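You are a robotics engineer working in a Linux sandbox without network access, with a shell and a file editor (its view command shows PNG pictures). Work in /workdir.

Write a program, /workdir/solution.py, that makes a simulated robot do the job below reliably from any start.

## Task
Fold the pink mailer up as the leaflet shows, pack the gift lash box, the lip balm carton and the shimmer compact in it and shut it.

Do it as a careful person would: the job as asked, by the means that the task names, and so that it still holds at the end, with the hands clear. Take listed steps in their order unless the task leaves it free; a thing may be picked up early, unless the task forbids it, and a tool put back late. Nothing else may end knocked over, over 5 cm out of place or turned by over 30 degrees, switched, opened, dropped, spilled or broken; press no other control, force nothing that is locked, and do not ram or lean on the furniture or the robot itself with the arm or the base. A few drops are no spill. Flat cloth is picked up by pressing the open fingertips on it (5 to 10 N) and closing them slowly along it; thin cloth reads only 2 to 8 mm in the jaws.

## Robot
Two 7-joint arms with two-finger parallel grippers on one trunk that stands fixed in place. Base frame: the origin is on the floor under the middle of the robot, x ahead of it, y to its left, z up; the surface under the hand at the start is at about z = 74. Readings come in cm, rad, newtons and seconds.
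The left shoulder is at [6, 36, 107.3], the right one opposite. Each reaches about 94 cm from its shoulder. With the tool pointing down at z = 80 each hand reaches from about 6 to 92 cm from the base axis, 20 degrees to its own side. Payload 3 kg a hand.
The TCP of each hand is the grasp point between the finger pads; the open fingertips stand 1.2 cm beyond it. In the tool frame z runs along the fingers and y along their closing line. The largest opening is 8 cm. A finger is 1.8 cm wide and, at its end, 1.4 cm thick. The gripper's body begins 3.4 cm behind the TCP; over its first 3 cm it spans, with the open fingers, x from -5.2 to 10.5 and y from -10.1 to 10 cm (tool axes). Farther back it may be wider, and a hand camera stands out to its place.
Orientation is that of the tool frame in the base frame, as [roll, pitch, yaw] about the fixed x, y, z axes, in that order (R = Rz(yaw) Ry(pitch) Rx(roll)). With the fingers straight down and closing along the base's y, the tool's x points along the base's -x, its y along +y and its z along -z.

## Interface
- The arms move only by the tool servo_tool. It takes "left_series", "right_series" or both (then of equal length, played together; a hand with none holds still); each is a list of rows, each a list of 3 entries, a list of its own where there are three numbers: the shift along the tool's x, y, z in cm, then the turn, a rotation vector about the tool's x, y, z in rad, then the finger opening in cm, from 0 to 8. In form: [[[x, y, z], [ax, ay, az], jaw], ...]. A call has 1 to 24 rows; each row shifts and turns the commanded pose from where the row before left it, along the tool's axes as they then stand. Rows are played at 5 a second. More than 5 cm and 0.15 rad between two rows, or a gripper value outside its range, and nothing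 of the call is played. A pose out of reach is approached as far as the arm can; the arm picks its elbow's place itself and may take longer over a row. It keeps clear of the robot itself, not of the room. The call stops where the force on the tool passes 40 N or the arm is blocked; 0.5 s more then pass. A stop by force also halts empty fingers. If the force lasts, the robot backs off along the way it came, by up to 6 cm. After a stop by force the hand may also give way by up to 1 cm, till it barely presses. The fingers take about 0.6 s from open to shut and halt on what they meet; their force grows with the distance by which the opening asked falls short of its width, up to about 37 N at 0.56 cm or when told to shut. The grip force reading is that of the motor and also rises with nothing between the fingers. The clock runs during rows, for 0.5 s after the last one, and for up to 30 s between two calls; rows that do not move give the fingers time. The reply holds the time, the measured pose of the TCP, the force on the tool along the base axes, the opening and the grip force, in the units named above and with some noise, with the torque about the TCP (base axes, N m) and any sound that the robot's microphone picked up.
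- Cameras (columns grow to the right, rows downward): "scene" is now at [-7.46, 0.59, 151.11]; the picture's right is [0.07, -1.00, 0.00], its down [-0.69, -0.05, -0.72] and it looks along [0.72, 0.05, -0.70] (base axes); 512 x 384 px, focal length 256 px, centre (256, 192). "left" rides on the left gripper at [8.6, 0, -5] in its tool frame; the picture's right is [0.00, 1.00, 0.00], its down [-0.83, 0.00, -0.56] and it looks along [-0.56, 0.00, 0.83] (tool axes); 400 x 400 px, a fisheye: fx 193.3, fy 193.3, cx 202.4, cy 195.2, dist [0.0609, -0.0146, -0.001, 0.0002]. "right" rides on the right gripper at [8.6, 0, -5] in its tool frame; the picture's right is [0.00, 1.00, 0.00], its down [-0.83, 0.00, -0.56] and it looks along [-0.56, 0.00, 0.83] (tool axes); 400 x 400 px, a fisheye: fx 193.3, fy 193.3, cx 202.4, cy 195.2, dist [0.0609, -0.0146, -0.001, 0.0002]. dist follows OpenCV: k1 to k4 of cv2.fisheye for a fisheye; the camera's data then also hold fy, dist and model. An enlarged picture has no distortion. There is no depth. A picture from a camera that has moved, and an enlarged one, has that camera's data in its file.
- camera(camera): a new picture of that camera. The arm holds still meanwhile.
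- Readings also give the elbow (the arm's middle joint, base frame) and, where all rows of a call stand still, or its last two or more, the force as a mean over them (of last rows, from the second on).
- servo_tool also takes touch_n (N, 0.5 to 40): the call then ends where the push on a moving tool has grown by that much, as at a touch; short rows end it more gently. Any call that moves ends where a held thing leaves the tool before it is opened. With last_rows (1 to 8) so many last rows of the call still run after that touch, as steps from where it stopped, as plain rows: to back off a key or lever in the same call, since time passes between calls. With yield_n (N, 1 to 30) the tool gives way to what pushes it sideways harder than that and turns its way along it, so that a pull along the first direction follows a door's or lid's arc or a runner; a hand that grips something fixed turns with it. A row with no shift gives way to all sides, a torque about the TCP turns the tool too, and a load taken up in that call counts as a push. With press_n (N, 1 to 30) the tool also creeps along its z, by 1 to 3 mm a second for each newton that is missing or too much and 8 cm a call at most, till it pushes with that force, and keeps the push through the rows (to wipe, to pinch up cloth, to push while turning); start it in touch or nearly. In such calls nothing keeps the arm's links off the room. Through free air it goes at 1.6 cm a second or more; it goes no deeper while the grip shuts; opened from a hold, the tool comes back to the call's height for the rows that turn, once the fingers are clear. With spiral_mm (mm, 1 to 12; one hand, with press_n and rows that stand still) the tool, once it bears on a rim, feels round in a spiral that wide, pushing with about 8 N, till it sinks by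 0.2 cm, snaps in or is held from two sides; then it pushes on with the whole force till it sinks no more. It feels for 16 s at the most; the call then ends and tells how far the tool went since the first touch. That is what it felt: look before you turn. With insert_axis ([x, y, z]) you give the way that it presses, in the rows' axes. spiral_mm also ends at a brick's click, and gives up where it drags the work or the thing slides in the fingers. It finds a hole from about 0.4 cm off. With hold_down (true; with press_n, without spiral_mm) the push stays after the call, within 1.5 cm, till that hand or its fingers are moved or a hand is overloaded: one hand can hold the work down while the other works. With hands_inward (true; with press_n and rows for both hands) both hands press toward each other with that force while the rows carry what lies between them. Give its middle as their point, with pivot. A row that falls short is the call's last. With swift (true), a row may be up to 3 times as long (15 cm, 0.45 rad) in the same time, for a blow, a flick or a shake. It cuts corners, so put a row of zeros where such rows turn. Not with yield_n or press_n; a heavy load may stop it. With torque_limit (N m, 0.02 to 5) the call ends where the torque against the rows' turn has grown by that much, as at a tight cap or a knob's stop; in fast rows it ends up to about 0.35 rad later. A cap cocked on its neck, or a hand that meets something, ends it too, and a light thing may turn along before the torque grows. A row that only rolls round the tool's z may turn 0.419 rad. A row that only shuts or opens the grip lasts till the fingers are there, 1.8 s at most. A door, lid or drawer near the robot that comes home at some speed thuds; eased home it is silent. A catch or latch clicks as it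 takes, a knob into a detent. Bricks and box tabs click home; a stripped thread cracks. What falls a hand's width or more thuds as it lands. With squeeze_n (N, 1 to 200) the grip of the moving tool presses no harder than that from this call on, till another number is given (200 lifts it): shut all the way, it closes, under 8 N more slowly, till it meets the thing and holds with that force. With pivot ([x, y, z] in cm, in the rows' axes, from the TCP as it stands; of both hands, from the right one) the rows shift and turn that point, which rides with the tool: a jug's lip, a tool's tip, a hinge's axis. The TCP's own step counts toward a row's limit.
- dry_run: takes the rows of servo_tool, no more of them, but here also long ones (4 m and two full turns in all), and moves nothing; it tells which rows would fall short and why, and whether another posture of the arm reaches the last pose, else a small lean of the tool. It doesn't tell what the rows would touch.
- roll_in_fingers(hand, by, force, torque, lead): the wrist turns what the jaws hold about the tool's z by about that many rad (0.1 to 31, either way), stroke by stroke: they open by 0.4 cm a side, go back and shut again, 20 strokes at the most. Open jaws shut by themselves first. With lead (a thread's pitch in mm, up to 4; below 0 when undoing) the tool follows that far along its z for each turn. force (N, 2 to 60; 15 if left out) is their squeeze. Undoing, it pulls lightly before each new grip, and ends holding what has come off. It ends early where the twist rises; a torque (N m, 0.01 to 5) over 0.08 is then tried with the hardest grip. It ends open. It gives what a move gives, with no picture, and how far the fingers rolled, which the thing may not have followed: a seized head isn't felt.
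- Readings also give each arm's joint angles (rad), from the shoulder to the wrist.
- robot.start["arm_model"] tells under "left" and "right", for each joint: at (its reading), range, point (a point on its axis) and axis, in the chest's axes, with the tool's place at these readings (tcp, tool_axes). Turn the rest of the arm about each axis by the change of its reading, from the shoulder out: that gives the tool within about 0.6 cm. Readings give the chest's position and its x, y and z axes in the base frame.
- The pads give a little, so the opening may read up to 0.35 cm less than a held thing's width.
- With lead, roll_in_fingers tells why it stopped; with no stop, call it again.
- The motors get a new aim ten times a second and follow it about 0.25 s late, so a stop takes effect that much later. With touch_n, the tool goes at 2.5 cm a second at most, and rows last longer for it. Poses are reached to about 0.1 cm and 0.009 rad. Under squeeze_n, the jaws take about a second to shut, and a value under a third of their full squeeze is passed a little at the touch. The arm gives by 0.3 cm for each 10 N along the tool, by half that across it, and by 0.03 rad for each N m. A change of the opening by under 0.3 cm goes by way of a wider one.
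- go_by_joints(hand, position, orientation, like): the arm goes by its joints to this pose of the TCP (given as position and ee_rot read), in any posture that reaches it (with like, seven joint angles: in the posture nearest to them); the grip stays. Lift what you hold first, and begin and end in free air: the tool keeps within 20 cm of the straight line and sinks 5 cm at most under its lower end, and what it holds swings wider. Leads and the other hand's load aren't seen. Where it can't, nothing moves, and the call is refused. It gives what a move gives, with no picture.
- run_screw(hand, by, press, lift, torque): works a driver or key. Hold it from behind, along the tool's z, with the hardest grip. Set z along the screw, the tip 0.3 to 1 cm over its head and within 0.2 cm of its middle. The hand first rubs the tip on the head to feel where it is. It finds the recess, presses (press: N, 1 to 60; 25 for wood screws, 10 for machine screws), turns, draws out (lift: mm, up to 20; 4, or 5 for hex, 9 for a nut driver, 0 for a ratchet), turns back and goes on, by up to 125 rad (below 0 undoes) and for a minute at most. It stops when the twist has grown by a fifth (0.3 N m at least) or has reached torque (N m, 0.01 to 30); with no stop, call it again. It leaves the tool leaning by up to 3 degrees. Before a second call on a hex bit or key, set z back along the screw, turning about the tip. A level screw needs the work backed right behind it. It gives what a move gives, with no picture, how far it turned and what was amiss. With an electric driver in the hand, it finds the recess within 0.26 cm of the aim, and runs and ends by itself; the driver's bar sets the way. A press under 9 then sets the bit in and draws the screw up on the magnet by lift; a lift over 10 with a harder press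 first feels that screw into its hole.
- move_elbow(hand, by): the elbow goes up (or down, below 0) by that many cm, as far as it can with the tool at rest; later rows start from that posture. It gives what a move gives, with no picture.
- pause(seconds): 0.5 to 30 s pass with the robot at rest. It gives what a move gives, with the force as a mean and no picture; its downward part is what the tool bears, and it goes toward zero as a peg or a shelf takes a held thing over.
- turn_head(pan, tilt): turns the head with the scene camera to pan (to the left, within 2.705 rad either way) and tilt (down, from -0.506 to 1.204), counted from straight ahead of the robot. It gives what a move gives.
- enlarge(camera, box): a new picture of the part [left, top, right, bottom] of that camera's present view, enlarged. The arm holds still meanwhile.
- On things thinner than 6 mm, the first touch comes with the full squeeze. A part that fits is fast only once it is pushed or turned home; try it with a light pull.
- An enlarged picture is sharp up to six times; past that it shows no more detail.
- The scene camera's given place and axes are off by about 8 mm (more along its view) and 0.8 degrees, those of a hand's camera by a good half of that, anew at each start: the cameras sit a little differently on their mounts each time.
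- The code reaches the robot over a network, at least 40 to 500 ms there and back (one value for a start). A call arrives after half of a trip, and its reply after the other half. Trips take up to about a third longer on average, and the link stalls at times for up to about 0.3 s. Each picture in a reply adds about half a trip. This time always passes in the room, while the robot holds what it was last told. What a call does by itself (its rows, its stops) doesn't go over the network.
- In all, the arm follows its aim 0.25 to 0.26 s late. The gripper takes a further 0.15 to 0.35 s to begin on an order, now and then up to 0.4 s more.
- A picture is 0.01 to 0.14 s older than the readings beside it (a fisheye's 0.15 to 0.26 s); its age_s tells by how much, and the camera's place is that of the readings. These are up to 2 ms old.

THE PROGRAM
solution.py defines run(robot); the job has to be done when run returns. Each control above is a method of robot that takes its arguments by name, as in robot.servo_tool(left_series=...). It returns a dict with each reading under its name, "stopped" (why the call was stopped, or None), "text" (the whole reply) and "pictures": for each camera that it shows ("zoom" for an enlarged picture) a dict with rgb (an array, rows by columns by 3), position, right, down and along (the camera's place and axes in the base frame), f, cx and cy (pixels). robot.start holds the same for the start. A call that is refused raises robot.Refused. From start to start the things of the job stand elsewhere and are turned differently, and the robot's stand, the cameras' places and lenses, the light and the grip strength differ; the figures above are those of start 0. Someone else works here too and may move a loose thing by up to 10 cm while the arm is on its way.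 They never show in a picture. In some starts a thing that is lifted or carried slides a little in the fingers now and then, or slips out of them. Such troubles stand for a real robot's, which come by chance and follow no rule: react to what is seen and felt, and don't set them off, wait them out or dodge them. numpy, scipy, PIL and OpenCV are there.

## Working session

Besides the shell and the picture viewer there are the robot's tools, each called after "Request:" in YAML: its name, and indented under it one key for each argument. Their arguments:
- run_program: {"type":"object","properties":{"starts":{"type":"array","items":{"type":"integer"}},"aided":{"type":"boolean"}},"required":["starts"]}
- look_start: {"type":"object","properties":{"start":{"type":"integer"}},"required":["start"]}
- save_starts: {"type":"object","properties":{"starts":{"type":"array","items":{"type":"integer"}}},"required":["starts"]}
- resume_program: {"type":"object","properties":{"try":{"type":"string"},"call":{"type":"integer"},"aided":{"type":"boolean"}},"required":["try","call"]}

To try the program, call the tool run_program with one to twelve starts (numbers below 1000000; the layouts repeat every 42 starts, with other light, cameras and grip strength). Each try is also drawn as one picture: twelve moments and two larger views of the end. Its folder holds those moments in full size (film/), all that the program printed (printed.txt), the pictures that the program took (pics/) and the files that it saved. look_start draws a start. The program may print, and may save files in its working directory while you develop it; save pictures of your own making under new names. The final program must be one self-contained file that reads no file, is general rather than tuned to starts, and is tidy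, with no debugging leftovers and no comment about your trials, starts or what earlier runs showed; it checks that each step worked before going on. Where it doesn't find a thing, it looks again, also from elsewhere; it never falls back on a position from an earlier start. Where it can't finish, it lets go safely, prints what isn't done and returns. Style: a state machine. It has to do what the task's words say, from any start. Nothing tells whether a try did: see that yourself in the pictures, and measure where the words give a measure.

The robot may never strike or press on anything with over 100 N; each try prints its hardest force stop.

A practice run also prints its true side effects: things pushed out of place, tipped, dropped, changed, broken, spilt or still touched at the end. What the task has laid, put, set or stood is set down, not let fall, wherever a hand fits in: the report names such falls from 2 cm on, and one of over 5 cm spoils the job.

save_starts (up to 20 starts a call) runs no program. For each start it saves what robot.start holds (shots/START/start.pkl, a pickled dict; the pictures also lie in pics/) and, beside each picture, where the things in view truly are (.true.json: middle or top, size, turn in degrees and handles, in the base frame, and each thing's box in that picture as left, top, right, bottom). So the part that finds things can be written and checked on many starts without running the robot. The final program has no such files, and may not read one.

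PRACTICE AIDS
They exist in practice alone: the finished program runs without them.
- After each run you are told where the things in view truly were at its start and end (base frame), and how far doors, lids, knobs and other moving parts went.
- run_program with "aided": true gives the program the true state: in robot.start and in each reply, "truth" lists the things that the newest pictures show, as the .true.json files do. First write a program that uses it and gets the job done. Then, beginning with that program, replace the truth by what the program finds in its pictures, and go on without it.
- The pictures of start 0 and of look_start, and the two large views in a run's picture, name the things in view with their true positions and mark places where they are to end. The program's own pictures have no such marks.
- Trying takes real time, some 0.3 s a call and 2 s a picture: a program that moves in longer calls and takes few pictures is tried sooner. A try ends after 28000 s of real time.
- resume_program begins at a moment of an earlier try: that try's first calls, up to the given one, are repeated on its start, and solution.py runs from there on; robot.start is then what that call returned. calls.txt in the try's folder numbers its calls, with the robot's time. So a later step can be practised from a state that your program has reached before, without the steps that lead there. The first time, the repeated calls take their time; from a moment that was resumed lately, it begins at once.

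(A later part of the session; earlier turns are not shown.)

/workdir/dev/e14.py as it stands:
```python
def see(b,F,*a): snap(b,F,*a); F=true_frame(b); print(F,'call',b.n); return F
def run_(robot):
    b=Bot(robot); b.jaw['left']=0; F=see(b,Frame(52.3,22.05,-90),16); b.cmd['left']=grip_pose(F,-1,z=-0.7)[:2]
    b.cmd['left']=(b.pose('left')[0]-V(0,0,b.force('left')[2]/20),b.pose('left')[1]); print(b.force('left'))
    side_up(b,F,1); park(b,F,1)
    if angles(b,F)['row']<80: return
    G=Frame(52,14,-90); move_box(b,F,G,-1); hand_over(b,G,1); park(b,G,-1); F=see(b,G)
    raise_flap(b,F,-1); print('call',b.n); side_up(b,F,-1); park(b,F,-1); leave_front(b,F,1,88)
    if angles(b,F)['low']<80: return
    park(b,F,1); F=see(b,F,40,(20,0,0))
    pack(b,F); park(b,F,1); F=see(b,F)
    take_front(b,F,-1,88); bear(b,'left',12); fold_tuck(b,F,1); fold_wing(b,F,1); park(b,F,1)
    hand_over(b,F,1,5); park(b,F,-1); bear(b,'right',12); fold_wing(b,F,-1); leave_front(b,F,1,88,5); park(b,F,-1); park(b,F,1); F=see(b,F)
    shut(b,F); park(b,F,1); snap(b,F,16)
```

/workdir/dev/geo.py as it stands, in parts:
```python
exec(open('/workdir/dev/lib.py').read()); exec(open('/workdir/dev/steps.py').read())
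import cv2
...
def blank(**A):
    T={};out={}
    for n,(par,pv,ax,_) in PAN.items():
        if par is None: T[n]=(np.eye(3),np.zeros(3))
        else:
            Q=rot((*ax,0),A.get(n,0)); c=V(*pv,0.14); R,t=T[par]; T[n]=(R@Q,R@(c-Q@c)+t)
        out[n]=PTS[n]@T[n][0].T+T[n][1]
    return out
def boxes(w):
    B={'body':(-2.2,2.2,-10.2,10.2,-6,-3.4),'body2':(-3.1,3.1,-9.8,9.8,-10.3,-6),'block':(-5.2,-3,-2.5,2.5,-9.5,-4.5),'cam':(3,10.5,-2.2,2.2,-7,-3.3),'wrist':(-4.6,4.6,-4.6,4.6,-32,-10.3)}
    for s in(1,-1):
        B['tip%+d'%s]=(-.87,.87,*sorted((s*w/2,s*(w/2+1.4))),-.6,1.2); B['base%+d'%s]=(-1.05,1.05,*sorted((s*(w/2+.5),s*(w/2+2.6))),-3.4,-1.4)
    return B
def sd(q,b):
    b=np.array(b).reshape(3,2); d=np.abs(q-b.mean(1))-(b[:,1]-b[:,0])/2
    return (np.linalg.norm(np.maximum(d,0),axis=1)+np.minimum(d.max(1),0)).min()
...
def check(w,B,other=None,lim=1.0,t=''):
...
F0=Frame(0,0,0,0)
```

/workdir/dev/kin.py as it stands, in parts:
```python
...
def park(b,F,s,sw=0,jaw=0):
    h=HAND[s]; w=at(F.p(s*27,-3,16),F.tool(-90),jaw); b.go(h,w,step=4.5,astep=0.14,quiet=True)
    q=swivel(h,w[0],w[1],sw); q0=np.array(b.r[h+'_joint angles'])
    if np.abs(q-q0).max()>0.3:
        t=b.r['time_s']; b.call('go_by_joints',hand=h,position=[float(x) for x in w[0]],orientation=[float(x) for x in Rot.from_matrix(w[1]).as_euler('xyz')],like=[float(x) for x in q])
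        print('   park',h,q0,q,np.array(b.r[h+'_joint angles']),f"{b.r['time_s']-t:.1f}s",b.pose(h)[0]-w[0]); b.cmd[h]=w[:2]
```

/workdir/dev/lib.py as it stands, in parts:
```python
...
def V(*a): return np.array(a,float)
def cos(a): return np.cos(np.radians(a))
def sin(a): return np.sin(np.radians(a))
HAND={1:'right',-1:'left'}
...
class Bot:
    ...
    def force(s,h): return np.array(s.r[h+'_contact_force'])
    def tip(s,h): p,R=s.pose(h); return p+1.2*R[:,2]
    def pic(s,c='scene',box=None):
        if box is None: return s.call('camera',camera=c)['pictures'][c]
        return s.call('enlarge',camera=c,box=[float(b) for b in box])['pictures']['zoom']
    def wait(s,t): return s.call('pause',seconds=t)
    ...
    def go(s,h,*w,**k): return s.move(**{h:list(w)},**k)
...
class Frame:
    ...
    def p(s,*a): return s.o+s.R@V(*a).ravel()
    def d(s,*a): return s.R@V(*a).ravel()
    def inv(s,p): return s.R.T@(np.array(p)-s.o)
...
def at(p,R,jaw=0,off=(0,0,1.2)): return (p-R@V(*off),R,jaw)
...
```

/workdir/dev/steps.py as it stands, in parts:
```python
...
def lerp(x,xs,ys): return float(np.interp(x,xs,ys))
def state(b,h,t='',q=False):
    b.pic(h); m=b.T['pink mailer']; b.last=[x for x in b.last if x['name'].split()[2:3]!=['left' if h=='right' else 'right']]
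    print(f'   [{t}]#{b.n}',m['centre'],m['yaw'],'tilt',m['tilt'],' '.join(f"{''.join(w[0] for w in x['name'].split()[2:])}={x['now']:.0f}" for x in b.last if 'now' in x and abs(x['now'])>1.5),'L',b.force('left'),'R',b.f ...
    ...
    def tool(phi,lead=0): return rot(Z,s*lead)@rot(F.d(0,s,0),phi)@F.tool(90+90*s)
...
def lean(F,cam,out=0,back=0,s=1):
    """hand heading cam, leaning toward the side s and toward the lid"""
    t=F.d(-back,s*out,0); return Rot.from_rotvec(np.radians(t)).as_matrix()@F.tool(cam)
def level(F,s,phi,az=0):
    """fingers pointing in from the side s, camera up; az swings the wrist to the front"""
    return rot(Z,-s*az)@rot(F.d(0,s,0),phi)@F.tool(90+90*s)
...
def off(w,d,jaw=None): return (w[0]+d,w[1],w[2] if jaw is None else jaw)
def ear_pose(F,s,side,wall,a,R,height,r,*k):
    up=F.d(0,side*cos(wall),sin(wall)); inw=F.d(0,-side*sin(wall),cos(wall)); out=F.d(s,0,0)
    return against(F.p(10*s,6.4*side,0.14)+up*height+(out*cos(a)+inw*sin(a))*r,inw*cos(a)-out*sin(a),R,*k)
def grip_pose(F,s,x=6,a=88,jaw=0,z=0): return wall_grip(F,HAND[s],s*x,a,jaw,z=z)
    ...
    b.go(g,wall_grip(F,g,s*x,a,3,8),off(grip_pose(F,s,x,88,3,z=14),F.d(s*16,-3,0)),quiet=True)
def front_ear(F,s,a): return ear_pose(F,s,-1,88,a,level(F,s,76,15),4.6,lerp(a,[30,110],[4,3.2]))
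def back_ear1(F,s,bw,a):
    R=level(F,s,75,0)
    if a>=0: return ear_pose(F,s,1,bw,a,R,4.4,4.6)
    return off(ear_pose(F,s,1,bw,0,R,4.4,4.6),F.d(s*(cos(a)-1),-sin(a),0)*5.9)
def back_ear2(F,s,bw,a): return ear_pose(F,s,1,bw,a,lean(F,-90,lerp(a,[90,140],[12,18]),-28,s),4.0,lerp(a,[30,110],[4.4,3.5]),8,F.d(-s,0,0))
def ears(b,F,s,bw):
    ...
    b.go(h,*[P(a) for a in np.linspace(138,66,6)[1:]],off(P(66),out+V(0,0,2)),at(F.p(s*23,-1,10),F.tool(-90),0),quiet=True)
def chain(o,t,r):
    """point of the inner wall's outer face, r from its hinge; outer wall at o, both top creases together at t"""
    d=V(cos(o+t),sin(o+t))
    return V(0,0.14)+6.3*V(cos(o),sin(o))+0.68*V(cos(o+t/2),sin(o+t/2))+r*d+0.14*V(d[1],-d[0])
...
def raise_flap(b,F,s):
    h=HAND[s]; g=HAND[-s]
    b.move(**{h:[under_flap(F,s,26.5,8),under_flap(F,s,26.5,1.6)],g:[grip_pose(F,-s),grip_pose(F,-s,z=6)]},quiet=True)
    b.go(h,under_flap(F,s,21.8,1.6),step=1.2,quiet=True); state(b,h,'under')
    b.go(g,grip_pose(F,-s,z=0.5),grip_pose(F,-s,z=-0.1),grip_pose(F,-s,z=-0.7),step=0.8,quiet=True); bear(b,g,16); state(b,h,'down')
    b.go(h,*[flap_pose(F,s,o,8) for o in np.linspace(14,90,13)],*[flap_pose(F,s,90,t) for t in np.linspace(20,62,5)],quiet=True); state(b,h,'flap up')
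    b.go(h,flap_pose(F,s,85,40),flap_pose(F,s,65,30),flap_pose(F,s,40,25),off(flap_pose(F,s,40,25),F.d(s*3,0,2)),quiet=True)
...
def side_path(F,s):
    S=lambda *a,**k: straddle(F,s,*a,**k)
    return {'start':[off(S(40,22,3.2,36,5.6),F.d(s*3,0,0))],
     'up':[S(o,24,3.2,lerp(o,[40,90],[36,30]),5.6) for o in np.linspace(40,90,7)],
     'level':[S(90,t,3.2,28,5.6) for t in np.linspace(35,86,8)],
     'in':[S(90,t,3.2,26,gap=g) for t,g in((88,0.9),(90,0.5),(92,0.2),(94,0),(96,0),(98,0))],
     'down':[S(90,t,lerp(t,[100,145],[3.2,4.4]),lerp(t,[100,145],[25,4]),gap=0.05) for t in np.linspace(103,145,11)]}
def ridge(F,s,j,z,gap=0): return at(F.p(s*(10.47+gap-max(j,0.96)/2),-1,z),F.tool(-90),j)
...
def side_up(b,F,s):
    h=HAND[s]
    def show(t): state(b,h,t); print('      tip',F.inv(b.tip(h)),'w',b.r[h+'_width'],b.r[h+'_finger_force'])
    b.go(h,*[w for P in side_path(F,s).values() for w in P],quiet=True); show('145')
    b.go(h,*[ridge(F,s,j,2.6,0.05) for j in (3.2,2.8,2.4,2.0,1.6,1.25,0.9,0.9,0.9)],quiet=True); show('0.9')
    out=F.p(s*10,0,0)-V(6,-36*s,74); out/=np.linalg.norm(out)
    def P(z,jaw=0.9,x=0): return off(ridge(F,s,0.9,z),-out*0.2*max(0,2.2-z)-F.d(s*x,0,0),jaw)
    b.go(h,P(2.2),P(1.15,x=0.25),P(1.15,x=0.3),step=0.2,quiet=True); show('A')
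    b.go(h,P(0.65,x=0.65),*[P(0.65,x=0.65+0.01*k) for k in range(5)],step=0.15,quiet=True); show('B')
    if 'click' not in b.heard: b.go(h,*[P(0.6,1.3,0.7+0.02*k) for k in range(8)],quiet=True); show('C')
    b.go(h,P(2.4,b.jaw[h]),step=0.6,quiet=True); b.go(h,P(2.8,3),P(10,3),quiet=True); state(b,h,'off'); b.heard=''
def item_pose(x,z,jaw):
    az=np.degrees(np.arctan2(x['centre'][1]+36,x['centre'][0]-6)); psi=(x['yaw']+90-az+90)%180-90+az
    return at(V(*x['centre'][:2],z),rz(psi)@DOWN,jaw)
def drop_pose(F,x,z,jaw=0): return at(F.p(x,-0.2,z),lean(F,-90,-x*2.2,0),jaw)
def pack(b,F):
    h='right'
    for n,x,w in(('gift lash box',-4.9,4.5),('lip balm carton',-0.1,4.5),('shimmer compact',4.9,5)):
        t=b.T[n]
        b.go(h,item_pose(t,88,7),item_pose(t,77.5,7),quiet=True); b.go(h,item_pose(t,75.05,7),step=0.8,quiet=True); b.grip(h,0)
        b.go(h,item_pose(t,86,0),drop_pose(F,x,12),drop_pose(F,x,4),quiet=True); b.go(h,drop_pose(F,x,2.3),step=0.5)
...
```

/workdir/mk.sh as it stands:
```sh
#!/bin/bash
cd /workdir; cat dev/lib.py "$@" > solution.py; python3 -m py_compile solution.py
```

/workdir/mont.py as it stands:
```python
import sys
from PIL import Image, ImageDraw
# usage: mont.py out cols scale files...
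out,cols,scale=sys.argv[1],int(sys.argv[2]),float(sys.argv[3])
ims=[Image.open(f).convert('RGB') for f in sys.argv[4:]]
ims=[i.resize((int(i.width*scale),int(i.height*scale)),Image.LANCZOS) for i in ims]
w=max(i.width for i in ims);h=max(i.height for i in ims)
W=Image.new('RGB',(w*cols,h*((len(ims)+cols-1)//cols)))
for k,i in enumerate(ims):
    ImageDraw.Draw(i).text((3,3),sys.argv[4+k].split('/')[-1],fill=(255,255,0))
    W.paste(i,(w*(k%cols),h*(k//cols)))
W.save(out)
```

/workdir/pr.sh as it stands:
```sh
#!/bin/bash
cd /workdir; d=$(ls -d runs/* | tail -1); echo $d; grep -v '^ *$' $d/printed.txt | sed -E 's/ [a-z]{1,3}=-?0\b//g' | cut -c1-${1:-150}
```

```bash
cd /workdir; ./pr.sh 220
```

```text
runs/044_start1
   snap#2 [52.4, 22.3, 74.2] -90.0 tilt 0 lfe=83 fw=87 riw=1 rwt=18 lbe=70 row=43 rfe=83 lwt=1 bw=76 rbe=73
Frame(52.38,22.26,-90.32) call 2
tight #7 o=89.9 w=54.5 i=117.3 tab x=8.861.483 bw=81.2 tip [ 9.82 -1.09  2.86] w 1.4 30.9 F [-1.49 -1.31  5.6 ]
j=0.5 #9 o=90.4 w=58.8 i=120.7 tab x=9.691.368 bw=82.4 tip [10.02 -1.09  2.78] w 0.87 25.9 F [ 3.21 -1.88  6.9 ]
   z=1.3 #11 o=90.4 w=60.3 i=119.3 tab x=9.693.353 bw=82.6 tip [ 9.99 -1.07  2.75] w 0.9 26.0 F [ 8.55 -7.95 27.8 ]
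  .9 #13 o=90.4 w=60.9 i=118.7 tab x=9.690.346 bw=82.7 tip [ 9.98 -0.99  2.48] w 0.9 26.9 F [ 5.43 -5.67 29.6 ]
  .55 #15 o=90.4 w=61.4 i=118.3 tab x=9.698.341 bw=82.9 tip [ 9.99 -0.95  2.28] w 0.89 25.8 F [ 5.22 -4.37 33.  ]
  .55.25 #17 o=90.4 w=61.9 i=117.8 tab x=9.695.336 bw=83.0 tip [ 9.98 -0.94  2.27] w 0.89 27.0 F [11.54 -6.83 34.  ]
  .55.2 #19 o=90.3 w=62.3 i=117.4 tab x=9.693.333 bw=83.0 tip [ 9.98 -0.94  2.26] w 0.89 26.4 F [-0.18 -2.9  31.9 ]
j=1.05 #22 o=90.3 w=58.5 i=119.2 tab x=9.491.376 bw=83.1 tip [ 9.99 -1.    2.58] w 1.04 1.9 F [-1.3   0.39  2.5 ]
   z=1.3 #24 o=90.0 w=66.8 i=111.0 tab x=9.459.293 bw=83.2 tip [ 9.96 -0.88  2.19] w 1.1 3.3 F [ 0.62 -3.2  17.2 ]
  .9 #26 o=89.9 w=69.5 i=108.1 tab x=9.424.265 bw=83.4 tip [ 9.95 -0.87  2.16] w 1.13 4.8 F [ 2.91 -2.58 25.4 ]
  .55 #28 o=89.8 w=70.0 i=107.6 tab x=9.423.261 bw=83.5 tip [ 9.95 -0.87  2.15] w 1.14 5.5 F [ 5.92 -4.27 33.2 ]
  .55.25 #30 o=90.2 w=69.7 i=107.9 tab x=9.423.258 bw=83.5 tip [ 9.91 -0.86  2.15] w 1.16 6.6 F [ 8.93 -5.45 35.4 ]
  .55.2 #32 o=89.8 w=69.9 i=107.6 tab x=9.412.263 bw=83.5 tip [ 9.94 -0.86  2.15] w 1.13 5.3 F [ 0.11 -1.8  31.  ]
   (left the tool) 4 4
j=0.7 #36 o=90.1 w=67.3 i=112.7 tab x=9.702.281 bw=83.5 tip [10.06 -1.06  2.49] w 0.92 12.0 F [ 1.49  2.11 -0.2 ]
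   z=1.3 #38 o=90.3 w=68.6 i=111.4 tab x=9.696.265 bw=83.5 tip [10.   -0.97  2.19] w 0.93 12.5 F [ 6.32 -2.96 18.4 ]
  .9 #40 o=90.2 w=70.9 i=109.2 tab x=9.698.240 bw=83.5 tip [ 9.99 -0.95  2.16] w 0.93 13.1 F [ 4.51 -2.27 23.9 ]
  .55 #42 o=90.0 w=76.4 i=103.9 tab x=9.703.180 bw=83.8 tip [ 9.97 -0.92  2.13] w 0.92 12.9 F [ 6.32 -2.96 31.  ]
   HEARD 43 heard: click, click
   TEXT heard: click, click
  .55.25 #44 o=90.3 w=80.1 i=100.2 tab x=9.694.134 bw=84.1 tip [ 9.94 -0.91  2.08] w 0.93 13.7 F [13.13 -4.63 32.7 ]
off #47 o=89.6 w=78.8 i=100.5 tab x=9.585.158 bw=84.1 tip [10.02 -0.96  9.78] w 3.04 0.1 F [ 0.09  1.   -0.4 ]
```

```bash
cd /workdir
python3 - <<'E'
s=open('dev/steps.py').read()
a=s.index("    def show(t): state(b,h,t); print('      tip'"); e=s.index("def item_pose")
s=s[:a]+'''    def show(t):
        b.pic(h); o,w,i=[b.T[f'pink mailer {h} '+n]['now'] for n in('outer wall','wall top','inner wall')]
        x=10.33+6.3*cos(o)+0.68*cos(o+w)+6.42*cos(o+w+i); z=0.14+6.3*sin(o)+0.68*sin(o+w)+6.42*sin(o+w+i)
        print(f'{t} #{b.n} o:{o} w:{w} i:{i} tab {x:.3f} {z:.3f} bw:{b.T["pink mailer back wall"]["now"]} tip',F.inv(b.tip(h)),'w',b.r[h+'_width'],b.r[h+'_finger_force'],'F',F.R.T@b.force(h))
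    b.go(h,*[w for P in side_path(F,s).values() for w in P],quiet=True); show('145')
    b.go(h,*[ridge(F,s,j,2.55,0.05) for j in (3.2,2.8,2.4,2.0,1.6,1.25)],*[ridge(F,s,0.5,2.55)]*8,quiet=True); show('tight')
    out=F.p(s*10,0,0)-V(6,-36*s,74); out/=np.linalg.norm(out)
    def P(z,jaw,x=0): return off(ridge(F,s,0.9,z),-out*0.25*max(0,2.2-z)-F.d(s*x,0,0),jaw)
    b.heard=''
    for n in (12,15):
        b.go(h,*[P(z,1.05) for z in (2.5,2.45,2.4,2.3)],P(1.1,1.05),P(1.05,1.05),P(2.45,1.05),step=0.3,quiet=True); show('pre')
        b.go(h,*[P(2.45,0)]*6,squeeze_n=n,quiet=True); show('held')
        b.go(h,P(0.55,0),*[P(0.55,0,0.03*k) for k in range(1,8)],step=0.2,quiet=True); show('pressed')
        b.go(h,*[P(0.55,1.5,0.2+0.02*k) for k in range(1,10)],squeeze_n=200,quiet=True); show('loose')
        if 'click' in b.heard: break
        b.go(h,P(2.55,1.5),*[P(2.55,0.5)]*6,step=0.6,quiet=True); show('again')
    b.go(h,P(2.4,1.5),P(2.8,3),P(10,3),step=1.2,quiet=True); show('off')
'''+s[e:]
open('dev/steps.py','w').write(s)
E
./mk.sh dev/steps.py dev/kin.py dev/e14.py
```

```text
(no output)
```

Request:
resume_program:
  try: "037_start1"
  call: 124
  aided: true

```text
start 1: the program ran to its end; ended at 472 s after 82 calls; force stops 0; side effects: none; picture: runs/045_start1/film.png
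truly, at the start (base frame, cm): pink mailer middle [55.9, 10.0, 74.1], turned -86.0 degrees; gift lash box middle [69.8, -24.9, 75.4], turned -7.0 degrees; pink mailer inside top [56.3, 10.0, 74.3], turned -86.0 degrees; lip balm carton middle [61.1, -23.9, 75.4], turned -7.0 degrees; shimmer compact middle [52.4, -22.8, 75.4], turned -97.0 degrees; pink mailer left back ear middle [64.3, 23.5, 74.1], turned to 0.0 degrees (shut 90.0, open 0.0); pink mailer left lid wing middle [74.1, 23.0, 74.1], turned to 0.0 degrees (shut 90.0, open 0.0); pink mailer left outer wall middle [54.9, 23.4, 74.1], turned to 0.0 degrees (shut 90.0, open 0.0); pink mailer left wall top middle [54.6, 26.9, 74.1], turned to 0.0 degrees (shut 90.0, open 0.0); pink mailer left inner wall middle [54.4, 30.3, 74.1], turned to 0.0 degrees (shut 90.0, open 0.0); pink mailer back wall middle [65.5, 10.7, 74.1], turned to -0.0 degrees (shut 90.0, open 0.0); pink mailer lid middle [74.8, 11.5, 74.1], turned to 0.0 degrees (shut 90.0, open 0.0); gift board middle [61.1, -23.9, 74.3], turned -97.0 degrees; pink mailer left front ear middle [45.6, 22.1, 74.1], turned to -0.0 degrees (shut 90.0, open 0.0); pink mailer tuck flap middle [83.8, 12.2, 74.1], turned to -0.0 degrees (shut 90.0, open 0.0); pink mailer front wall middle [46.5, 9.2, 74.1], turned to 0.0 degrees (shut 90.0, open 0.0)
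truly, at the end (base frame, cm): pink mailer middle [51.9, 14.9, 74.1], turned -91.0 degrees; gift lash box middle [69.8, -24.9, 75.4], turned -7.0 degrees; pink mailer inside top [52.3, 14.9, 74.3], turned -91.0 degrees; lip balm carton middle [61.1, -23.9, 75.4], turned -7.0 degrees; shimmer compact middle [52.4, -22.8, 75.4], turned -97.0 degrees; pink mailer left inner wall middle [52.1, 29.7, 77.9], turned to 24.6 degrees (shut 90.0, open 0.0); pink mailer left lid wing middle [59.6, 26.4, 86.8], turned to 1.1 degrees (shut 90.0, open 0.0); pink mailer right wall top middle [51.8, 4.9, 80.5], turned to 85.4 degrees (shut 90.0, open 0.0); pink mailer right front ear middle [48.0, 5.0, 77.4], turned to 89.5 degrees (shut 90.0, open 0.0); pink mailer left front ear middle [48.2, 25.3, 77.4], turned to 82.8 degrees (shut 90.0, open 0.0); pink mailer right lid wing middle [59.4, 3.3, 86.8], turned to 0.0 degrees (shut 90.0, open 0.0); pink mailer left outer wall middle [52.1, 28.4, 74.4], turned to 4.7 degrees (shut 90.0, open 0.0); pink mailer left back ear middle [56.1, 25.8, 77.4], turned to 70.7 degrees (shut 90.0, open 0.0); pink mailer right outer wall middle [51.8, 4.6, 77.3], turned to 89.5 degrees (shut 90.0, open 0.0); pink mailer right inner wall middle [51.8, 5.3, 77.4], turned to 93.9 degrees (shut 90.0, open 0.0); pink mailer right back ear middle [55.7, 4.9, 77.4], turned to 89.5 degrees (shut 90.0, open 0.0)
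truly, parts that move: pink mailer left back ear turns from 90 (shut) to 0 (open) degrees: 0 at the start, 0 to 105 on the way, 70.7 at the end; pink mailer left lid wing turns from 90 (shut) to 0 (open) degrees: 0 at the start, 0 to 1.2 on the way, 1.1 at the end; pink mailer left outer wall turns from 90 (shut) to 0 (open) degrees: 0 at the start, -0.7 to 15.8 on the way, 4.7 at the end; pink mailer left wall top turns from 90 (shut) to 0 (open) degrees: 0 at the start, 0 to 157 on the way, 94.4 at the end; pink mailer left inner wall turns from 90 (shut) to 0 (open) degrees: 0 at the start, 0 to 46.1 on the way, 24.6 at the end; pink mailer back wall turns from 90 (shut) to 0 (open) degrees: -0 at the start, -0 to 84.6 on the way, 84.5 at the end; pink mailer lid turns from 90 (shut) to 0 (open) degrees: 0 at the start, -0.1 to 0.2 on the way, 0.2 at the end; pink mailer left front ear turns from 90 (shut) to 0 (open) degrees: -0 at the start, -0 to 104.7 on the way, 82.8 at the end
```

```bash
cd /workdir; ./pr.sh 220
```

```text
runs/045_start1
   snap#2 [52.4, 22.3, 74.2] -90.0 tilt 0 lfe=83 fw=87 riw=1 rwt=18 lbe=70 row=43 rfe=83 lwt=1 bw=76 rbe=73
Frame(52.38,22.26,-90.32) call 2
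[1.  0.9 7.6]
   (left the tool) 1 1
   (left the tool) 1 1
145 #8 o:88.7 w:46.2 i:98.1 tab 6.129 1.793 bw:79.4 tip [ 8.77 -0.99  3.19] w 3.49 1.4 F [ 0.3 -0.5  2.9]
tight #10 o:90.4 w:57.5 i:121.7 tab 9.665 0.381 bw:82.2 tip [ 9.93 -0.96  2.74] w 0.88 22.8 F [ 1.4  -0.09  4.6 ]
pre #12 o:90.3 w:58.7 i:118.9 tab 9.479 0.374 bw:83.1 tip [ 9.87 -0.94  2.4 ] w 1.05 2.0 F [1.3  0.21 0.8 ]
held #14 o:90.4 w:59.6 i:119.9 tab 9.686 0.360 bw:83.1 tip [ 9.91 -0.93  2.4 ] w 0.89 17.7 F [2.49 1.41 0.2 ]
pressed #16 o:90.3 w:64.0 i:115.8 tab 9.695 0.315 bw:83.1 tip [ 9.92 -0.97  2.25] w 0.9 17.7 F [ 7.52 -2.86 30.5 ]
loose #18 o:90.4 w:69.7 i:105.7 tab 9.176 0.269 bw:83.5 tip [ 9.76 -0.92  2.15] w 1.51 0.0 F [ 5.01 -0.87 29.  ]
again #20 o:90.1 w:66.8 i:113.2 tab 9.705 0.287 bw:83.6 tip [10.01 -1.08  2.53] w 0.9 21.4 F [-2.1   0.79  0.1 ]
pre #22 o:90.0 w:66.0 i:112.9 tab 9.586 0.298 bw:83.5 tip [10.04 -1.    2.52] w 1.01 1.0 F [-1.7  -0.11 -1.1 ]
held #24 o:90.1 w:66.7 i:113.2 tab 9.694 0.288 bw:83.5 tip [10.   -1.02  2.47] w 0.92 13.4 F [-1.19 -1.31 -0.7 ]
pressed #26 o:89.9 w:77.5 i:102.8 tab 9.700 0.168 bw:83.8 tip [ 9.98 -0.98  2.11] w 0.94 15.1 F [ 6.52 -3.76 30.  ]
   HEARD 27 heard: click, click
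   TEXT heard: click, click
loose #28 o:90.5 w:87.9 i:92.0 tab 9.640 0.039 bw:84.5 tip [ 9.77 -0.97  1.98] w 1.55 0.1 F [ 6.8  -0.76 25.3 ]
off #30 o:89.5 w:87.4 i:91.9 tab 9.572 0.058 bw:84.5 tip [10.06 -1.   10.07] w 3.02 0.1 F [-0.1 -0.   0.1]
   park right [ 1.11  0.21 -0.48  2.28  0.16  0.67  0.52] [ 0.63  0.19 -0.    2.28  0.    0.67  0.63] [0.61 0.19 0.02 2.27 0.   0.68 0.63] 1.8s [ 0.03 -0.01  0.03]
   snap#33 [52.4, 22.3, 74.2] -90.0 tilt 0 lfe=82 fw=86 lbe=70 lwt=1 bw=85 rfe=90 riw=92 rwt=87
   off left [-0.03  0.06  0.43] [0.223, 0.281, 0.115, 2.644, -0.255, 0.18, -0.988]
   snap#41 [52.0, 14.4, 74.4] -90.0 tilt 2 rfe=90 fw=86 riw=93 rwt=87 row=90 rbe=90 bw=85 lfe=82
Frame(51.99,14.41,-90.27) call 41
   [under]#44 [52.0, 14.8, 80.0] -91.0 tilt 4 fw=84 lfe=82 bw=85 L [ 0.8 -0.5  0.2] R [ 1.   0.9 -0.8] 
   bear [-2.4 -3.4 16.6]
   [down]#47 [52.2, 15.0, 74.1] -90.0 tilt 0 liw=6 lwt=6 fw=87 low=12 lfe=82 lbe=70 L [ 0.1  0.7 -0.7] R [-2.4 -3.4 16.6] 
   [flap up]#49 [52.3, 15.0, 74.1] -91.0 tilt 0 fw=87 lfe=82 liw=10 lbe=71 L [-0.1 -0.6  1.4] R [ 0.1 -0.1 14. ] 
call 50
145 #54 o:5.2 w:152.2 i:6.8 tab 9.799 2.720 bw:84.3 tip [-8.89 -0.99  2.96] w 3.52 0.1 F [-1.   0.3  2.8]
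tight #56 o:-0.0 w:155.3 i:6.3 tab 9.920 2.451 bw:84.3 tip [-10.06  -0.96   2.53] w 0.51 0.3 F [0.4 0.1 2.5]
pre #58 o:0.8 w:156.1 i:7.1 tab 9.833 2.264 bw:84.3 tip [-10.03  -1.07   2.31] w 0.99 0.0 F [ 0.81 -1.2   1.2 ]
held #60 o:-0.0 w:155.8 i:7.0 tab 9.877 2.317 bw:84.3 tip [-10.02  -0.95   2.37] w 0.42 15.3 F [1.29 1.11 1.6 ]
pressed #62 o:-0.0 w:157.0 i:7.9 tab 9.806 2.078 bw:84.3 tip [-9.91 -0.89  1.7 ] w 0.51 13.8 F [-3.52  3.18 28.3 ]
loose #64 o:-0.0 w:147.7 i:27.3 tab 9.660 1.063 bw:84.3 tip [-9.86 -1.05  1.18] w 1.53 3.2 F [-1.11  2.29 16.8 ]
again #66 o:-0.7 w:139.3 i:36.1 tab 9.727 1.106 bw:84.3 tip [-9.88 -1.    2.4 ] w 0.62 2.7 F [ 6.4   0.03 -1.4 ]
pre #68 o:-0.1 w:143.8 i:29.0 tab 9.714 1.347 bw:84.3 tip [-10.    -0.94   2.31] w 1.12 1.8 F [ 2.8  -0.89 -1.  ]
held #70 o:-0.7 w:132.0 i:41.4 tab 9.813 1.390 bw:84.3 tip [-10.01  -0.93   2.37] w 0.43 15.0 F [0.79 1.1  0.6 ]
pressed #72 o:0.0 w:129.9 i:44.4 tab 9.806 1.299 bw:84.3 tip [-9.97 -0.87  1.34] w 0.48 15.3 F [-2.02  5.09 19.1 ]
loose #74 o:1.7 w:138.3 i:38.5 tab 9.689 0.932 bw:84.3 tip [-9.86 -1.02  1.1 ] w 1.55 0.8 F [-1.31  1.99 15.6 ]
again #76 o:-0.0 w:131.0 i:46.1 tab 9.772 0.978 bw:84.3 tip [-9.9  -0.84  2.45] w 0.54 1.4 F [ 3.01 -1.39 -0.3 ]
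off #78 o:4.7 w:131.0 i:24.6 tab 10.078 3.295 bw:84.3 tip [-10.1   -0.9    9.86] w 2.99 0.0 F [ 0.2  0.  -0.9]
   off left [ 0.3  -0.23 -0.07] [0.072, -0.044, -0.192, 2.595, -0.016, 0.597, -0.11]
   snap#82 [51.9, 14.9, 74.1] -91.0 tilt 0 liw=25 llw=1 lwt=94 rwt=85 rfe=90 lfe=83 low=5 lbe=71 row=90 riw=94
```

```bash
cd /workdir
cat > /tmp/t.py <<'E'
exec(open('/workdir/dev/geo.py').read())
s=1; H=grip_pose(F0,-1)
for a in (120,135,145,152,158):
    for az in (15,8,3):
        w=ear_pose(F0,s,-1,88,a,level(F0,s,76,az),4.6,3.2); check(w,blank(fw=88,bw=84,rfe=a),H,1.2,f'front {a} {az}')
for bw in (80,88):
  for a in (120,138,146,152,158):
    check(back_ear2(F0,s,bw,a),blank(fw=88,bw=bw,rfe=86,rbe=a),H,1.2,f'back {bw} {a}')
E
python3 /tmp/t.py
```

```text
front 120 15 tip-1/rfe=0.2 block/row=1.0 block/rwt=1.0 base-1/fw=1.1 base-1/rfe=1.1 tip+1/rfe=1.2 block/riw=1.2
front 120 8 tip-1/rfe=0.3 body/rbe=0.6 tip+1/rfe=1.0 block/row=1.0 block/rwt=1.1 block/table=1.2
front 120 3 body/rbe=0.1 tip-1/rfe=0.2 tip+1/rfe=0.9 block/row=1.1 block/rwt=1.1 block/table=1.2
front 135 15 tip-1/rfe=0.2 base-1/fw=0.3 base-1/rfe=0.4 block/row=1.0 block/table=1.2 block/rwt=1.2
front 135 8 tip-1/rfe=0.2 base-1/fw=0.7 body/rbe=0.7 base-1/rfe=0.7 block/row=1.0 block/table=1.2
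front 135 3 tip-1/rfe=0.2 body/rbe=0.3 base-1/fw=0.9 body/rlw=1.0 base-1/rfe=1.0 block/row=1.0 body2/rbe=1.1
front 145 15 base-1/rfe=-0.1 base-1/fw=-0.1 tip-1/rfe=0.2 block/row=1.0 block/table=1.2 tip-1/fw=1.2
front 145 8 tip-1/rfe=0.2 base-1/fw=0.2 base-1/rfe=0.2 body/rbe=0.9 block/row=1.0 block/table=1.2
front 145 3 tip-1/rfe=0.2 base-1/fw=0.4 body/rbe=0.5 base-1/rfe=0.5 body/rlw=0.9 block/row=1.0 body2/rbe=1.1
front 152 15 base-1/rfe=-0.4 base-1/fw=-0.4 tip-1/rfe=0.1 tip-1/fw=1.0 block/row=1.0 block/table=1.2
front 152 8 base-1/rfe=-0.1 base-1/fw=-0.1 tip-1/rfe=0.2 block/row=1.0 tip-1/fw=1.1 body/rbe=1.2 block/table=1.2
front 152 3 base-1/rfe=0.1 base-1/fw=0.1 tip-1/rfe=0.2 body/rbe=0.7 block/row=1.0 body/rlw=1.1 block/table=1.2
front 158 15 base-1/rfe=-0.6 base-1/fw=-0.6 tip-1/rfe=0.1 tip-1/fw=0.8 block/row=1.0 block/table=1.2
front 158 8 base-1/rfe=-0.3 base-1/fw=-0.3 tip-1/rfe=0.1 tip-1/fw=0.9 block/row=1.0 block/table=1.2
front 158 3 base-1/rfe=-0.1 base-1/fw=-0.1 tip-1/rfe=0.2 body/rbe=0.9 block/row=1.0 tip-1/fw=1.1 block/table=1.2
back 80 120 tip+1/rbe=0.3
back 80 138 tip+1/rbe=0.2 cam/rfe=1.0 cam/fw=1.0 tip-1/riw=1.2 tip-1/rwt=1.2
back 80 146 tip+1/rbe=0.2 cam/fw=0.6 cam/rfe=0.6 tip-1/rwt=1.0 tip-1/riw=1.0 tip-1/row=1.1 tip-1/table=1.2
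back 80 152 tip+1/rbe=0.3 cam/rfe=0.3 cam/fw=0.3 tip-1/rwt=1.0 tip-1/row=1.0 tip-1/riw=1.1 tip-1/table=1.1
back 80 158 cam/rfe=0.0 cam/fw=0.2 tip+1/rbe=0.2 block/rlw=0.8 tip-1/rwt=0.9 tip-1/row=0.9 tip-1/table=1.0
back 88 120 tip+1/rbe=0.3 tip-1/riw=1.1
back 88 138 tip+1/rbe=0.2 tip-1/riw=0.8 tip-1/rwt=0.8 tip-1/table=0.9 tip-1/row=1.0 block/rlw=1.1 cam/rfe=1.1
back 88 146 tip+1/rbe=0.2 cam/fw=0.7 cam/rfe=0.7 tip-1/rwt=0.7 tip-1/riw=0.7 block/rlw=0.8 tip-1/table=0.8
back 88 152 tip+1/rbe=0.3 cam/rfe=0.4 cam/fw=0.4 block/rlw=0.5 tip-1/rwt=0.7 tip-1/row=0.8 tip-1/riw=0.8
back 88 158 cam/fw=0.1 cam/rfe=0.1 block/rlw=0.1 tip+1/rbe=0.3 tip-1/rwt=0.7 tip-1/row=0.7 tip-1/table=0.8
```

```bash
cd /workdir && ls runs/045_start1/pics/*.png | sed -n '14,30p' | xargs -n1 basename | tr '\n' ' '; ls runs/045_start1/film; grep -n "" runs/045_start1/calls.txt | sed -n '163,180p'
```

```text
191_right.png 193_right.png 196_zoom.png 205_zoom.png 208_left.png 212_left.png 214_left.png 220_left.png 222_left.png 224_left.png 226_left.png 228_left.png 231_left.png 233_left.png 235_left.png 237_left.png 239_left.png 00_298s.png
01_299s.png
02_315s.png
03_333s.png
04_352s.png
05_371s.png
06_371s.png
07_391s.png
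08_413s.png
09_436s.png
10_461s.png
11_472s.png
163:163 377.8 s servo_tool
164:164 381.0 s servo_tool
165:165 381.4 s enlarge
166:166 386.4 s servo_tool
167:167 388.0 s servo_tool
168:168 388.3 s camera
169:169 391.1 s servo_tool
170:170 392.3 s servo_tool
171:171 392.6 s camera
172:172 397.1 s servo_tool
173:173 397.4 s camera
174:174 400.0 s servo_tool
175:175 405.6 s servo_tool
176:176 412.9 s servo_tool
177:177 414.6 s servo_tool
178:178 414.8 s camera
179:179 418.7 s servo_tool
180:180 419.0 s camera
```

```bash
cd /workdir && python3 mont.py /tmp/m.png 3 1.3 runs/045_start1/pics/{208_left,212_left,214_left,205_zoom}.png runs/045_start1/film/07_391s.png runs/045_start1/film/08_413s.png
```

```text
(no output)
```

View /tmp/m.png

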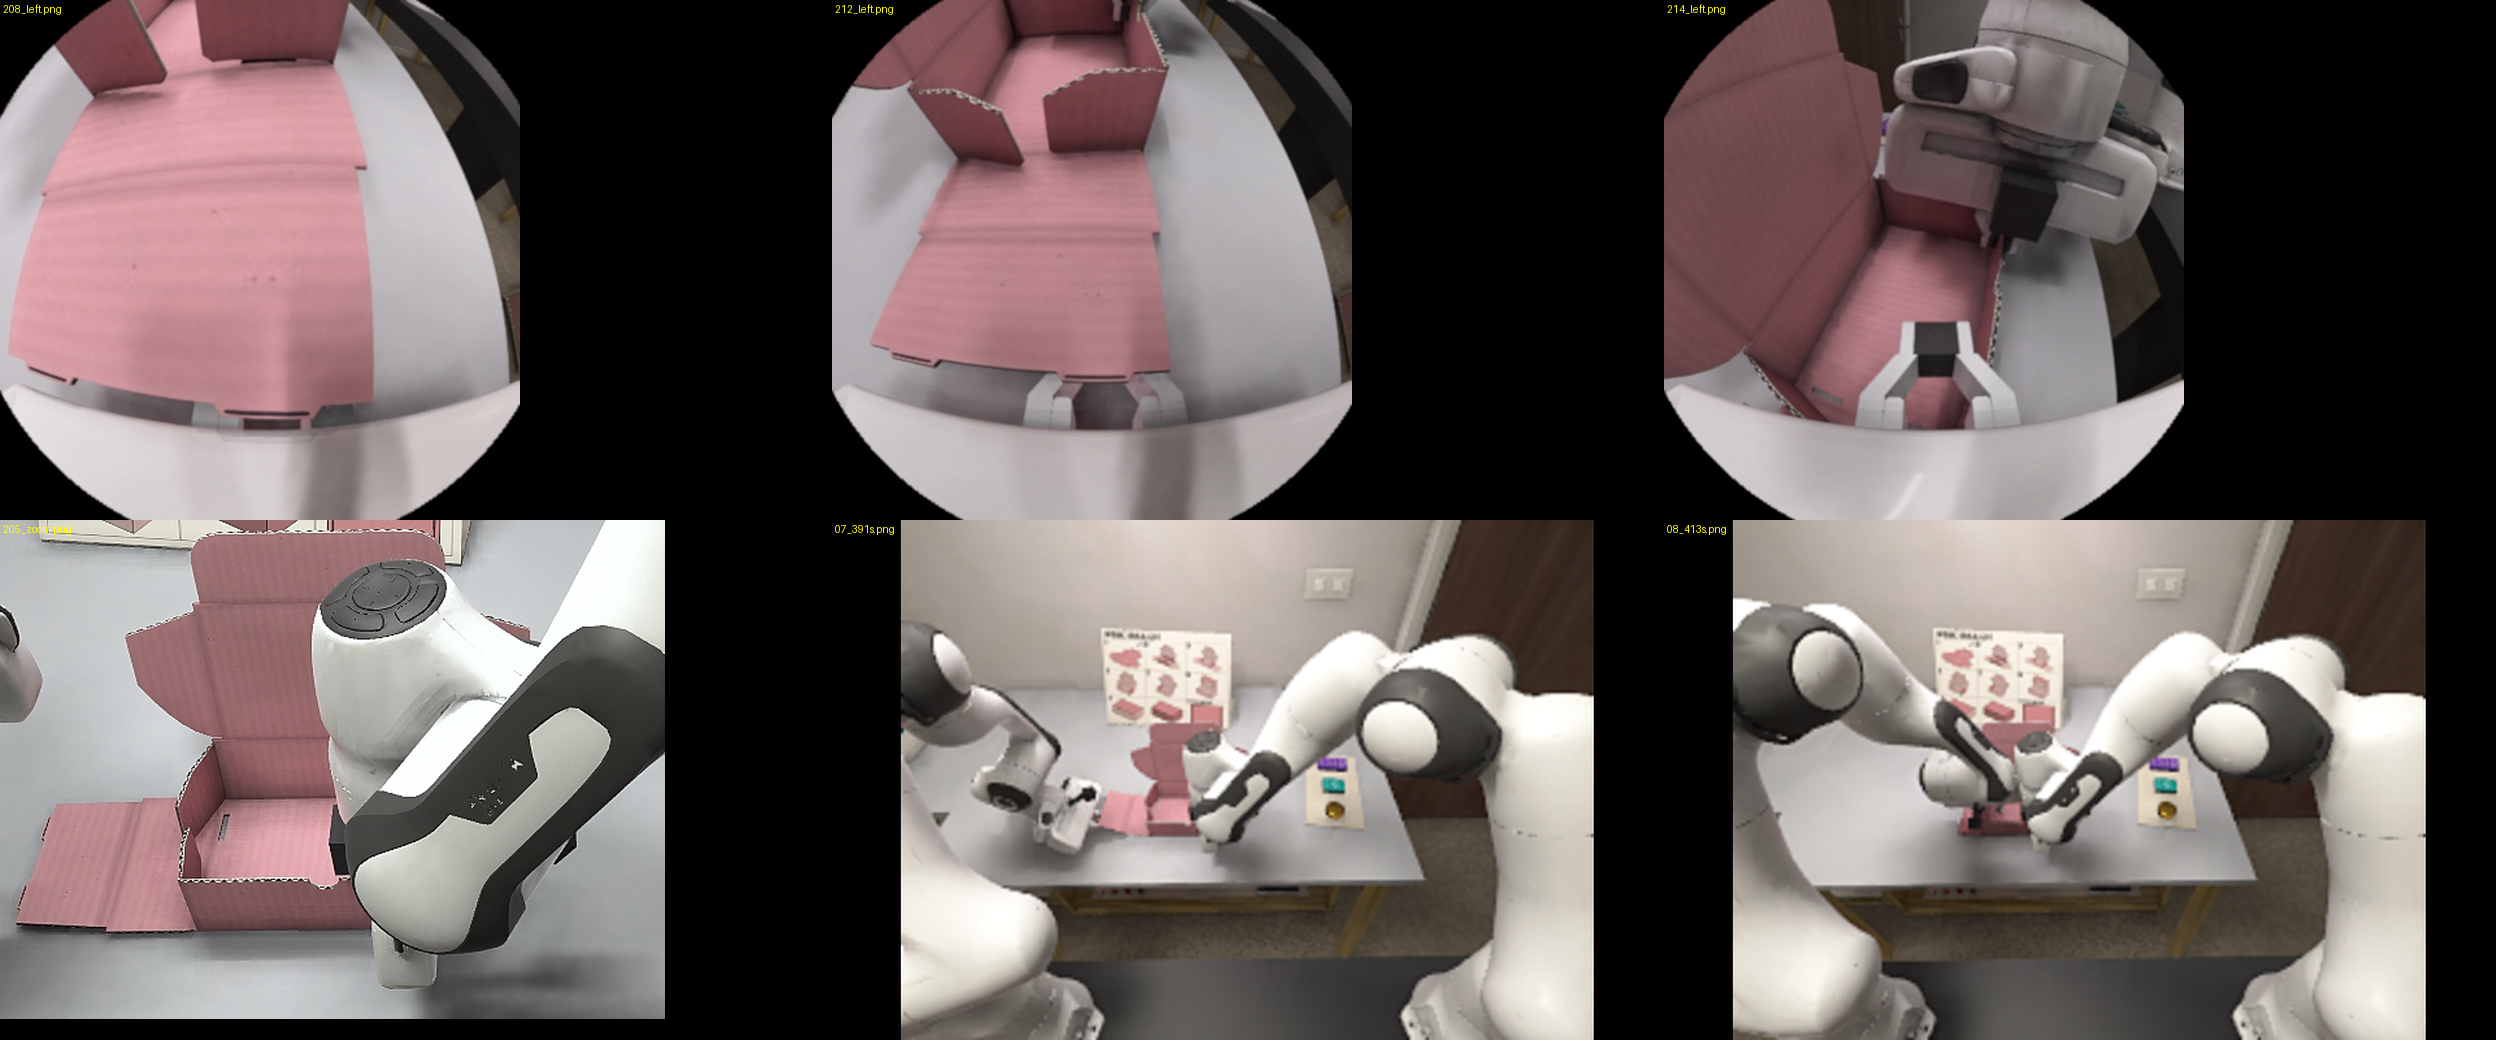

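```bash
cd /workdir && cat > /tmp/t.py <<'E'
exec(open('/workdir/dev/geo.py').read())
import itertools
s=1; H=grip_pose(F0,-1)
def clr(w,B,skip=()):
    p,R,j=w; best=(9,'')
    for n,b in boxes(j).items():
        for k,P in B.items():
            if k in skip and n.startswith('tip'): continue
            d=sd((P-p)@R,b)
            if d<best[0]: best=(d,n+'/'+k)
    return best
print('front')
for a in (-14,0,30,60,90,120,140,160):
    w=ear_pose(F0,s,-1,88,a,lean(F0,0,0,-6),4.2,lerp(a,[30,130],[4.2,3.3]),8,F0.d(0,1,0)); check(w,blank(fw=88,bw=90,rfe=a),H,1.5,f'front {a}')
keep=('fw','bw','l','rlw','rfe','rbe','row','rwt','riw','floor')
Bs=[{k:v[::2] for k,v in blank(fw=88,bw=bw,rfe=86,rbe=154).items() if k in keep} for bw in (80,90)]
res=[]
for cam,out,back,jaw,ht,r in itertools.product((-100,-90,-75,-60,-45),(0,10,20),(-22,-28,-34),(8,),(4.0,4.8),(3.5,4.3)):
    c=[clr(ear_pose(F0,s,1,bw,154,lean(F0,cam,out,back,s),ht,r,jaw,F0.d(-s,0,0)),B,('rbe',)) for bw,B in zip((80,90),Bs)]
    res.append((min(c),cam,out,back,jaw,ht,r))
for x in sorted(res)[::-1][:14]: print(x)
E
time python3 /tmp/t.py
```

```text
front
front -14 tip-1/rfe=0.2 base-1/rfe=0.9
front 0 tip-1/rfe=0.2 base-1/rfe=0.9
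front 30 tip-1/rfe=0.2 base-1/rfe=1.0
front 60 tip-1/rfe=0.2 base-1/rfe=0.9
front 90 tip-1/rfe=0.1 base-1/rfe=0.9
front 120 tip-1/rfe=0.1 base-1/rfe=0.9
front 140 tip-1/rfe=0.1 base-1/rfe=1.0
front 160 tip-1/rfe=0.0 base-1/rfe=1.0 tip-1/fw=1.3
((np.float64(0.22657798417815908), 'cam/rfe'), -90, 20, -28, 8, 4.8, 3.5)
((np.float64(0.165569206521177), 'block/rlw'), -90, 20, -28, 8, 4.0, 3.5)
((np.float64(0.13748036980411468), 'cam/rfe'), -75, 0, -34, 8, 4.8, 4.3)
((np.float64(0.08486015882460851), 'block/rlw'), -75, 0, -34, 8, 4.0, 3.5)
((np.float64(0.07964209630936026), 'block/rlw'), -75, 10, -34, 8, 4.0, 4.3)
((np.float64(0.03082395389404624), 'cam/rfe'), -90, 10, -28, 8, 4.0, 3.5)
((np.float64(-0.014228134369544954), 'cam/rfe'), -90, 20, -34, 8, 4.8, 3.5)
((np.float64(-0.025660911358252658), 'cam/rfe'), -90, 10, -28, 8, 4.8, 3.5)
((np.float64(-0.030678261365403525), 'block/rlw'), -75, 0, -34, 8, 4.8, 3.5)
((np.float64(-0.04646283853372646), 'block/rlw'), -75, 10, -34, 8, 4.8, 4.3)
((np.float64(-0.06577356573682103), 'cam/rfe'), -90, 10, -34, 8, 4.8, 3.5)
((np.float64(-0.08710002849922427), 'cam/rfe'), -75, 0, -34, 8, 4.0, 4.3)
((np.float64(-0.08727220605488295), 'cam/rfe'), -90, 10, -34, 8, 4.0, 3.5)
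((np.float64(-0.10374518534691335), 'block/rlw'), -75, 10, -34, 8, 4.0, 3.5)
real	0m6.607s
user	0m6.303s
sys	0m0.144s
```

```bash
cd /workdir && python3 - <<'E'
s=open('dev/steps.py').read()
a=s.index("def front_ear(F,s,a)"); e=s.index("def back_ear1")
s=s[:a]+"def front_ear(F,s,a): return ear_pose(F,s,-1,88,a,level(F,s,70),4.4,lerp(a,[30,130],[4.2,3.3]),8,F.d(0,1,0))\n"+s[e:]
a=s.index("def back_ear2"); e=s.index("def chain")
s=s[:a]+'''def back_ear2(F,s,bw,a): return ear_pose(F,s,1,bw,a,lean(F,-90,lerp(a,[90,140],[12,20]),-28,s),lerp(a,[90,130],[4.0,4.6]),lerp(a,[30,110],[4.4,3.5]),8,F.d(-s,0,0))
def ears(b,F,s,bw,again=False):
    h=HAND[s]; out=F.d(s*4,0,0)
    P=lambda a: front_ear(F,s,a); a0=50 if again else -14
    b.go(h,off(P(a0),out+V(0,0,5)),off(P(a0),out),quiet=True)
    b.go(h,P(a0),*[P(a) for a in np.linspace(a0+9,158,16)],quiet=True); b.wait(2); state(b,h,'front ear')
    b.go(h,*[P(a) for a in np.linspace(158,74,7)[1:]],off(P(72),2*out),quiet=True)
    P=lambda a: back_ear1(F,s,bw,a)
    if not again:
        b.go(h,off(P(-14),out),off(P(-60),1.6*out),P(-60),*[P(a) for a in np.linspace(-48,72,13)],quiet=True); b.wait(1); state(b,h,'back ear 1')
        b.go(h,P(55),P(38),off(P(38),1.5*out),quiet=True)
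    P=lambda a: back_ear2(F,s,bw,a)
    b.go(h,at(F.p(s*23,0,9),F.tool(-90),8),off(P(25),out+V(0,0,2)),off(P(25),out),quiet=True); state(b,h,'between',1)
    b.go(h,*[P(a) for a in np.linspace(25,149,14)],quiet=True); b.wait(4); state(b,h,'back ear 2',1)
    b.go(h,*[P(a) for a in np.linspace(149,72,7)[1:]],off(P(72),out+V(0,0,2)),at(F.p(s*23,-1,10),F.tool(-90),0),quiet=True)
'''+s[e:]
s=s.replace('''    for n in (12,15):
        b.go(h,*[P(z,1.05) for z in (2.5,2.45,2.4,2.3)],P(1.1,1.05),P(1.05,1.05),P(2.45,1.05),step=0.3,quiet=True); show('pre')
        b.go(h,*[P(2.45,0)]*6,squeeze_n=n,quiet=True); show('held')
        b.go(h,P(0.55,0),*[P(0.55,0,0.03*k) for k in range(1,8)],step=0.2,quiet=True); show('pressed')
        b.go(h,*[P(0.55,1.5,0.2+0.02*k) for k in range(1,10)],squeeze_n=200,quiet=True); show('loose')''','''    for j in (0.72,0.66,0.78):
        b.go(h,*[P(z,1.1) for z in (2.5,2.45,2.4,2.3)],P(0.8,1.1),*[P(0.8,1.1,0.01*k) for k in range(1,10)],step=0.3,quiet=True); show('pre')
        b.go(h,P(2.45,1.1),*[P(2.45,j)]*5,step=0.5,quiet=True); show('held')
        b.go(h,P(0.55,j),*[P(0.55,j,0.02*k) for k in range(1,12)],step=0.2,quiet=True); show('pressed')
        b.go(h,*[P(0.55,1.5,0.2+0.02*k) for k in range(1,10)],quiet=True); show('loose')''')
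open('dev/steps.py','w').write(s)
s=open('dev/e14.py').read()
s=s.replace("    raise_flap(b,F,-1); print(","    ears(b,F,-1,85,True); park(b,F,-1); F=see(b,F); raise_flap(b,F,-1); print(")
open('dev/e14.py','w').write(s)
E
cat > /tmp/t.py <<'E'
exec(open('/workdir/dev/geo.py').read())
s=1; H=grip_pose(F0,-1)
for a in (-14,0,30,60,90,120,140,158): check(front_ear(F0,s,a),blank(fw=88,bw=90,rfe=a),H,1.5,f'front {a}')
for bw in (80,90):
  for a in (120,149): check(back_ear2(F0,s,bw,a),blank(fw=88,bw=bw,rfe=86,rbe=a),H,1.2,f'back {bw} {a}')
E
python3 /tmp/t.py; ./mk.sh dev/steps.py dev/kin.py dev/e14.py
```

```text
front -14 tip+1/rfe=-0.2 base+1/rfe=0.8
front 0 tip+1/rfe=0.1 base+1/rfe=0.9
front 30 tip+1/rfe=0.2
front 60 tip+1/rfe=0.2
front 90 tip+1/rfe=0.2
front 120 tip+1/rfe=0.2
front 140 tip+1/rfe=0.2
front 158 tip+1/rfe=0.2 tip+1/fw=1.3 body/fw=1.4 body/rfe=1.5
back 80 120 tip+1/rbe=0.3
back 80 149 tip+1/rbe=0.2 cam/fw=0.5 cam/rfe=0.5
back 90 120 tip+1/rbe=0.3
back 90 149 tip+1/rbe=0.2 block/rlw=0.4 cam/rfe=0.6 cam/fw=0.6 tip-1/rwt=0.9 tip-1/riw=0.9 tip-1/row=1.0
```

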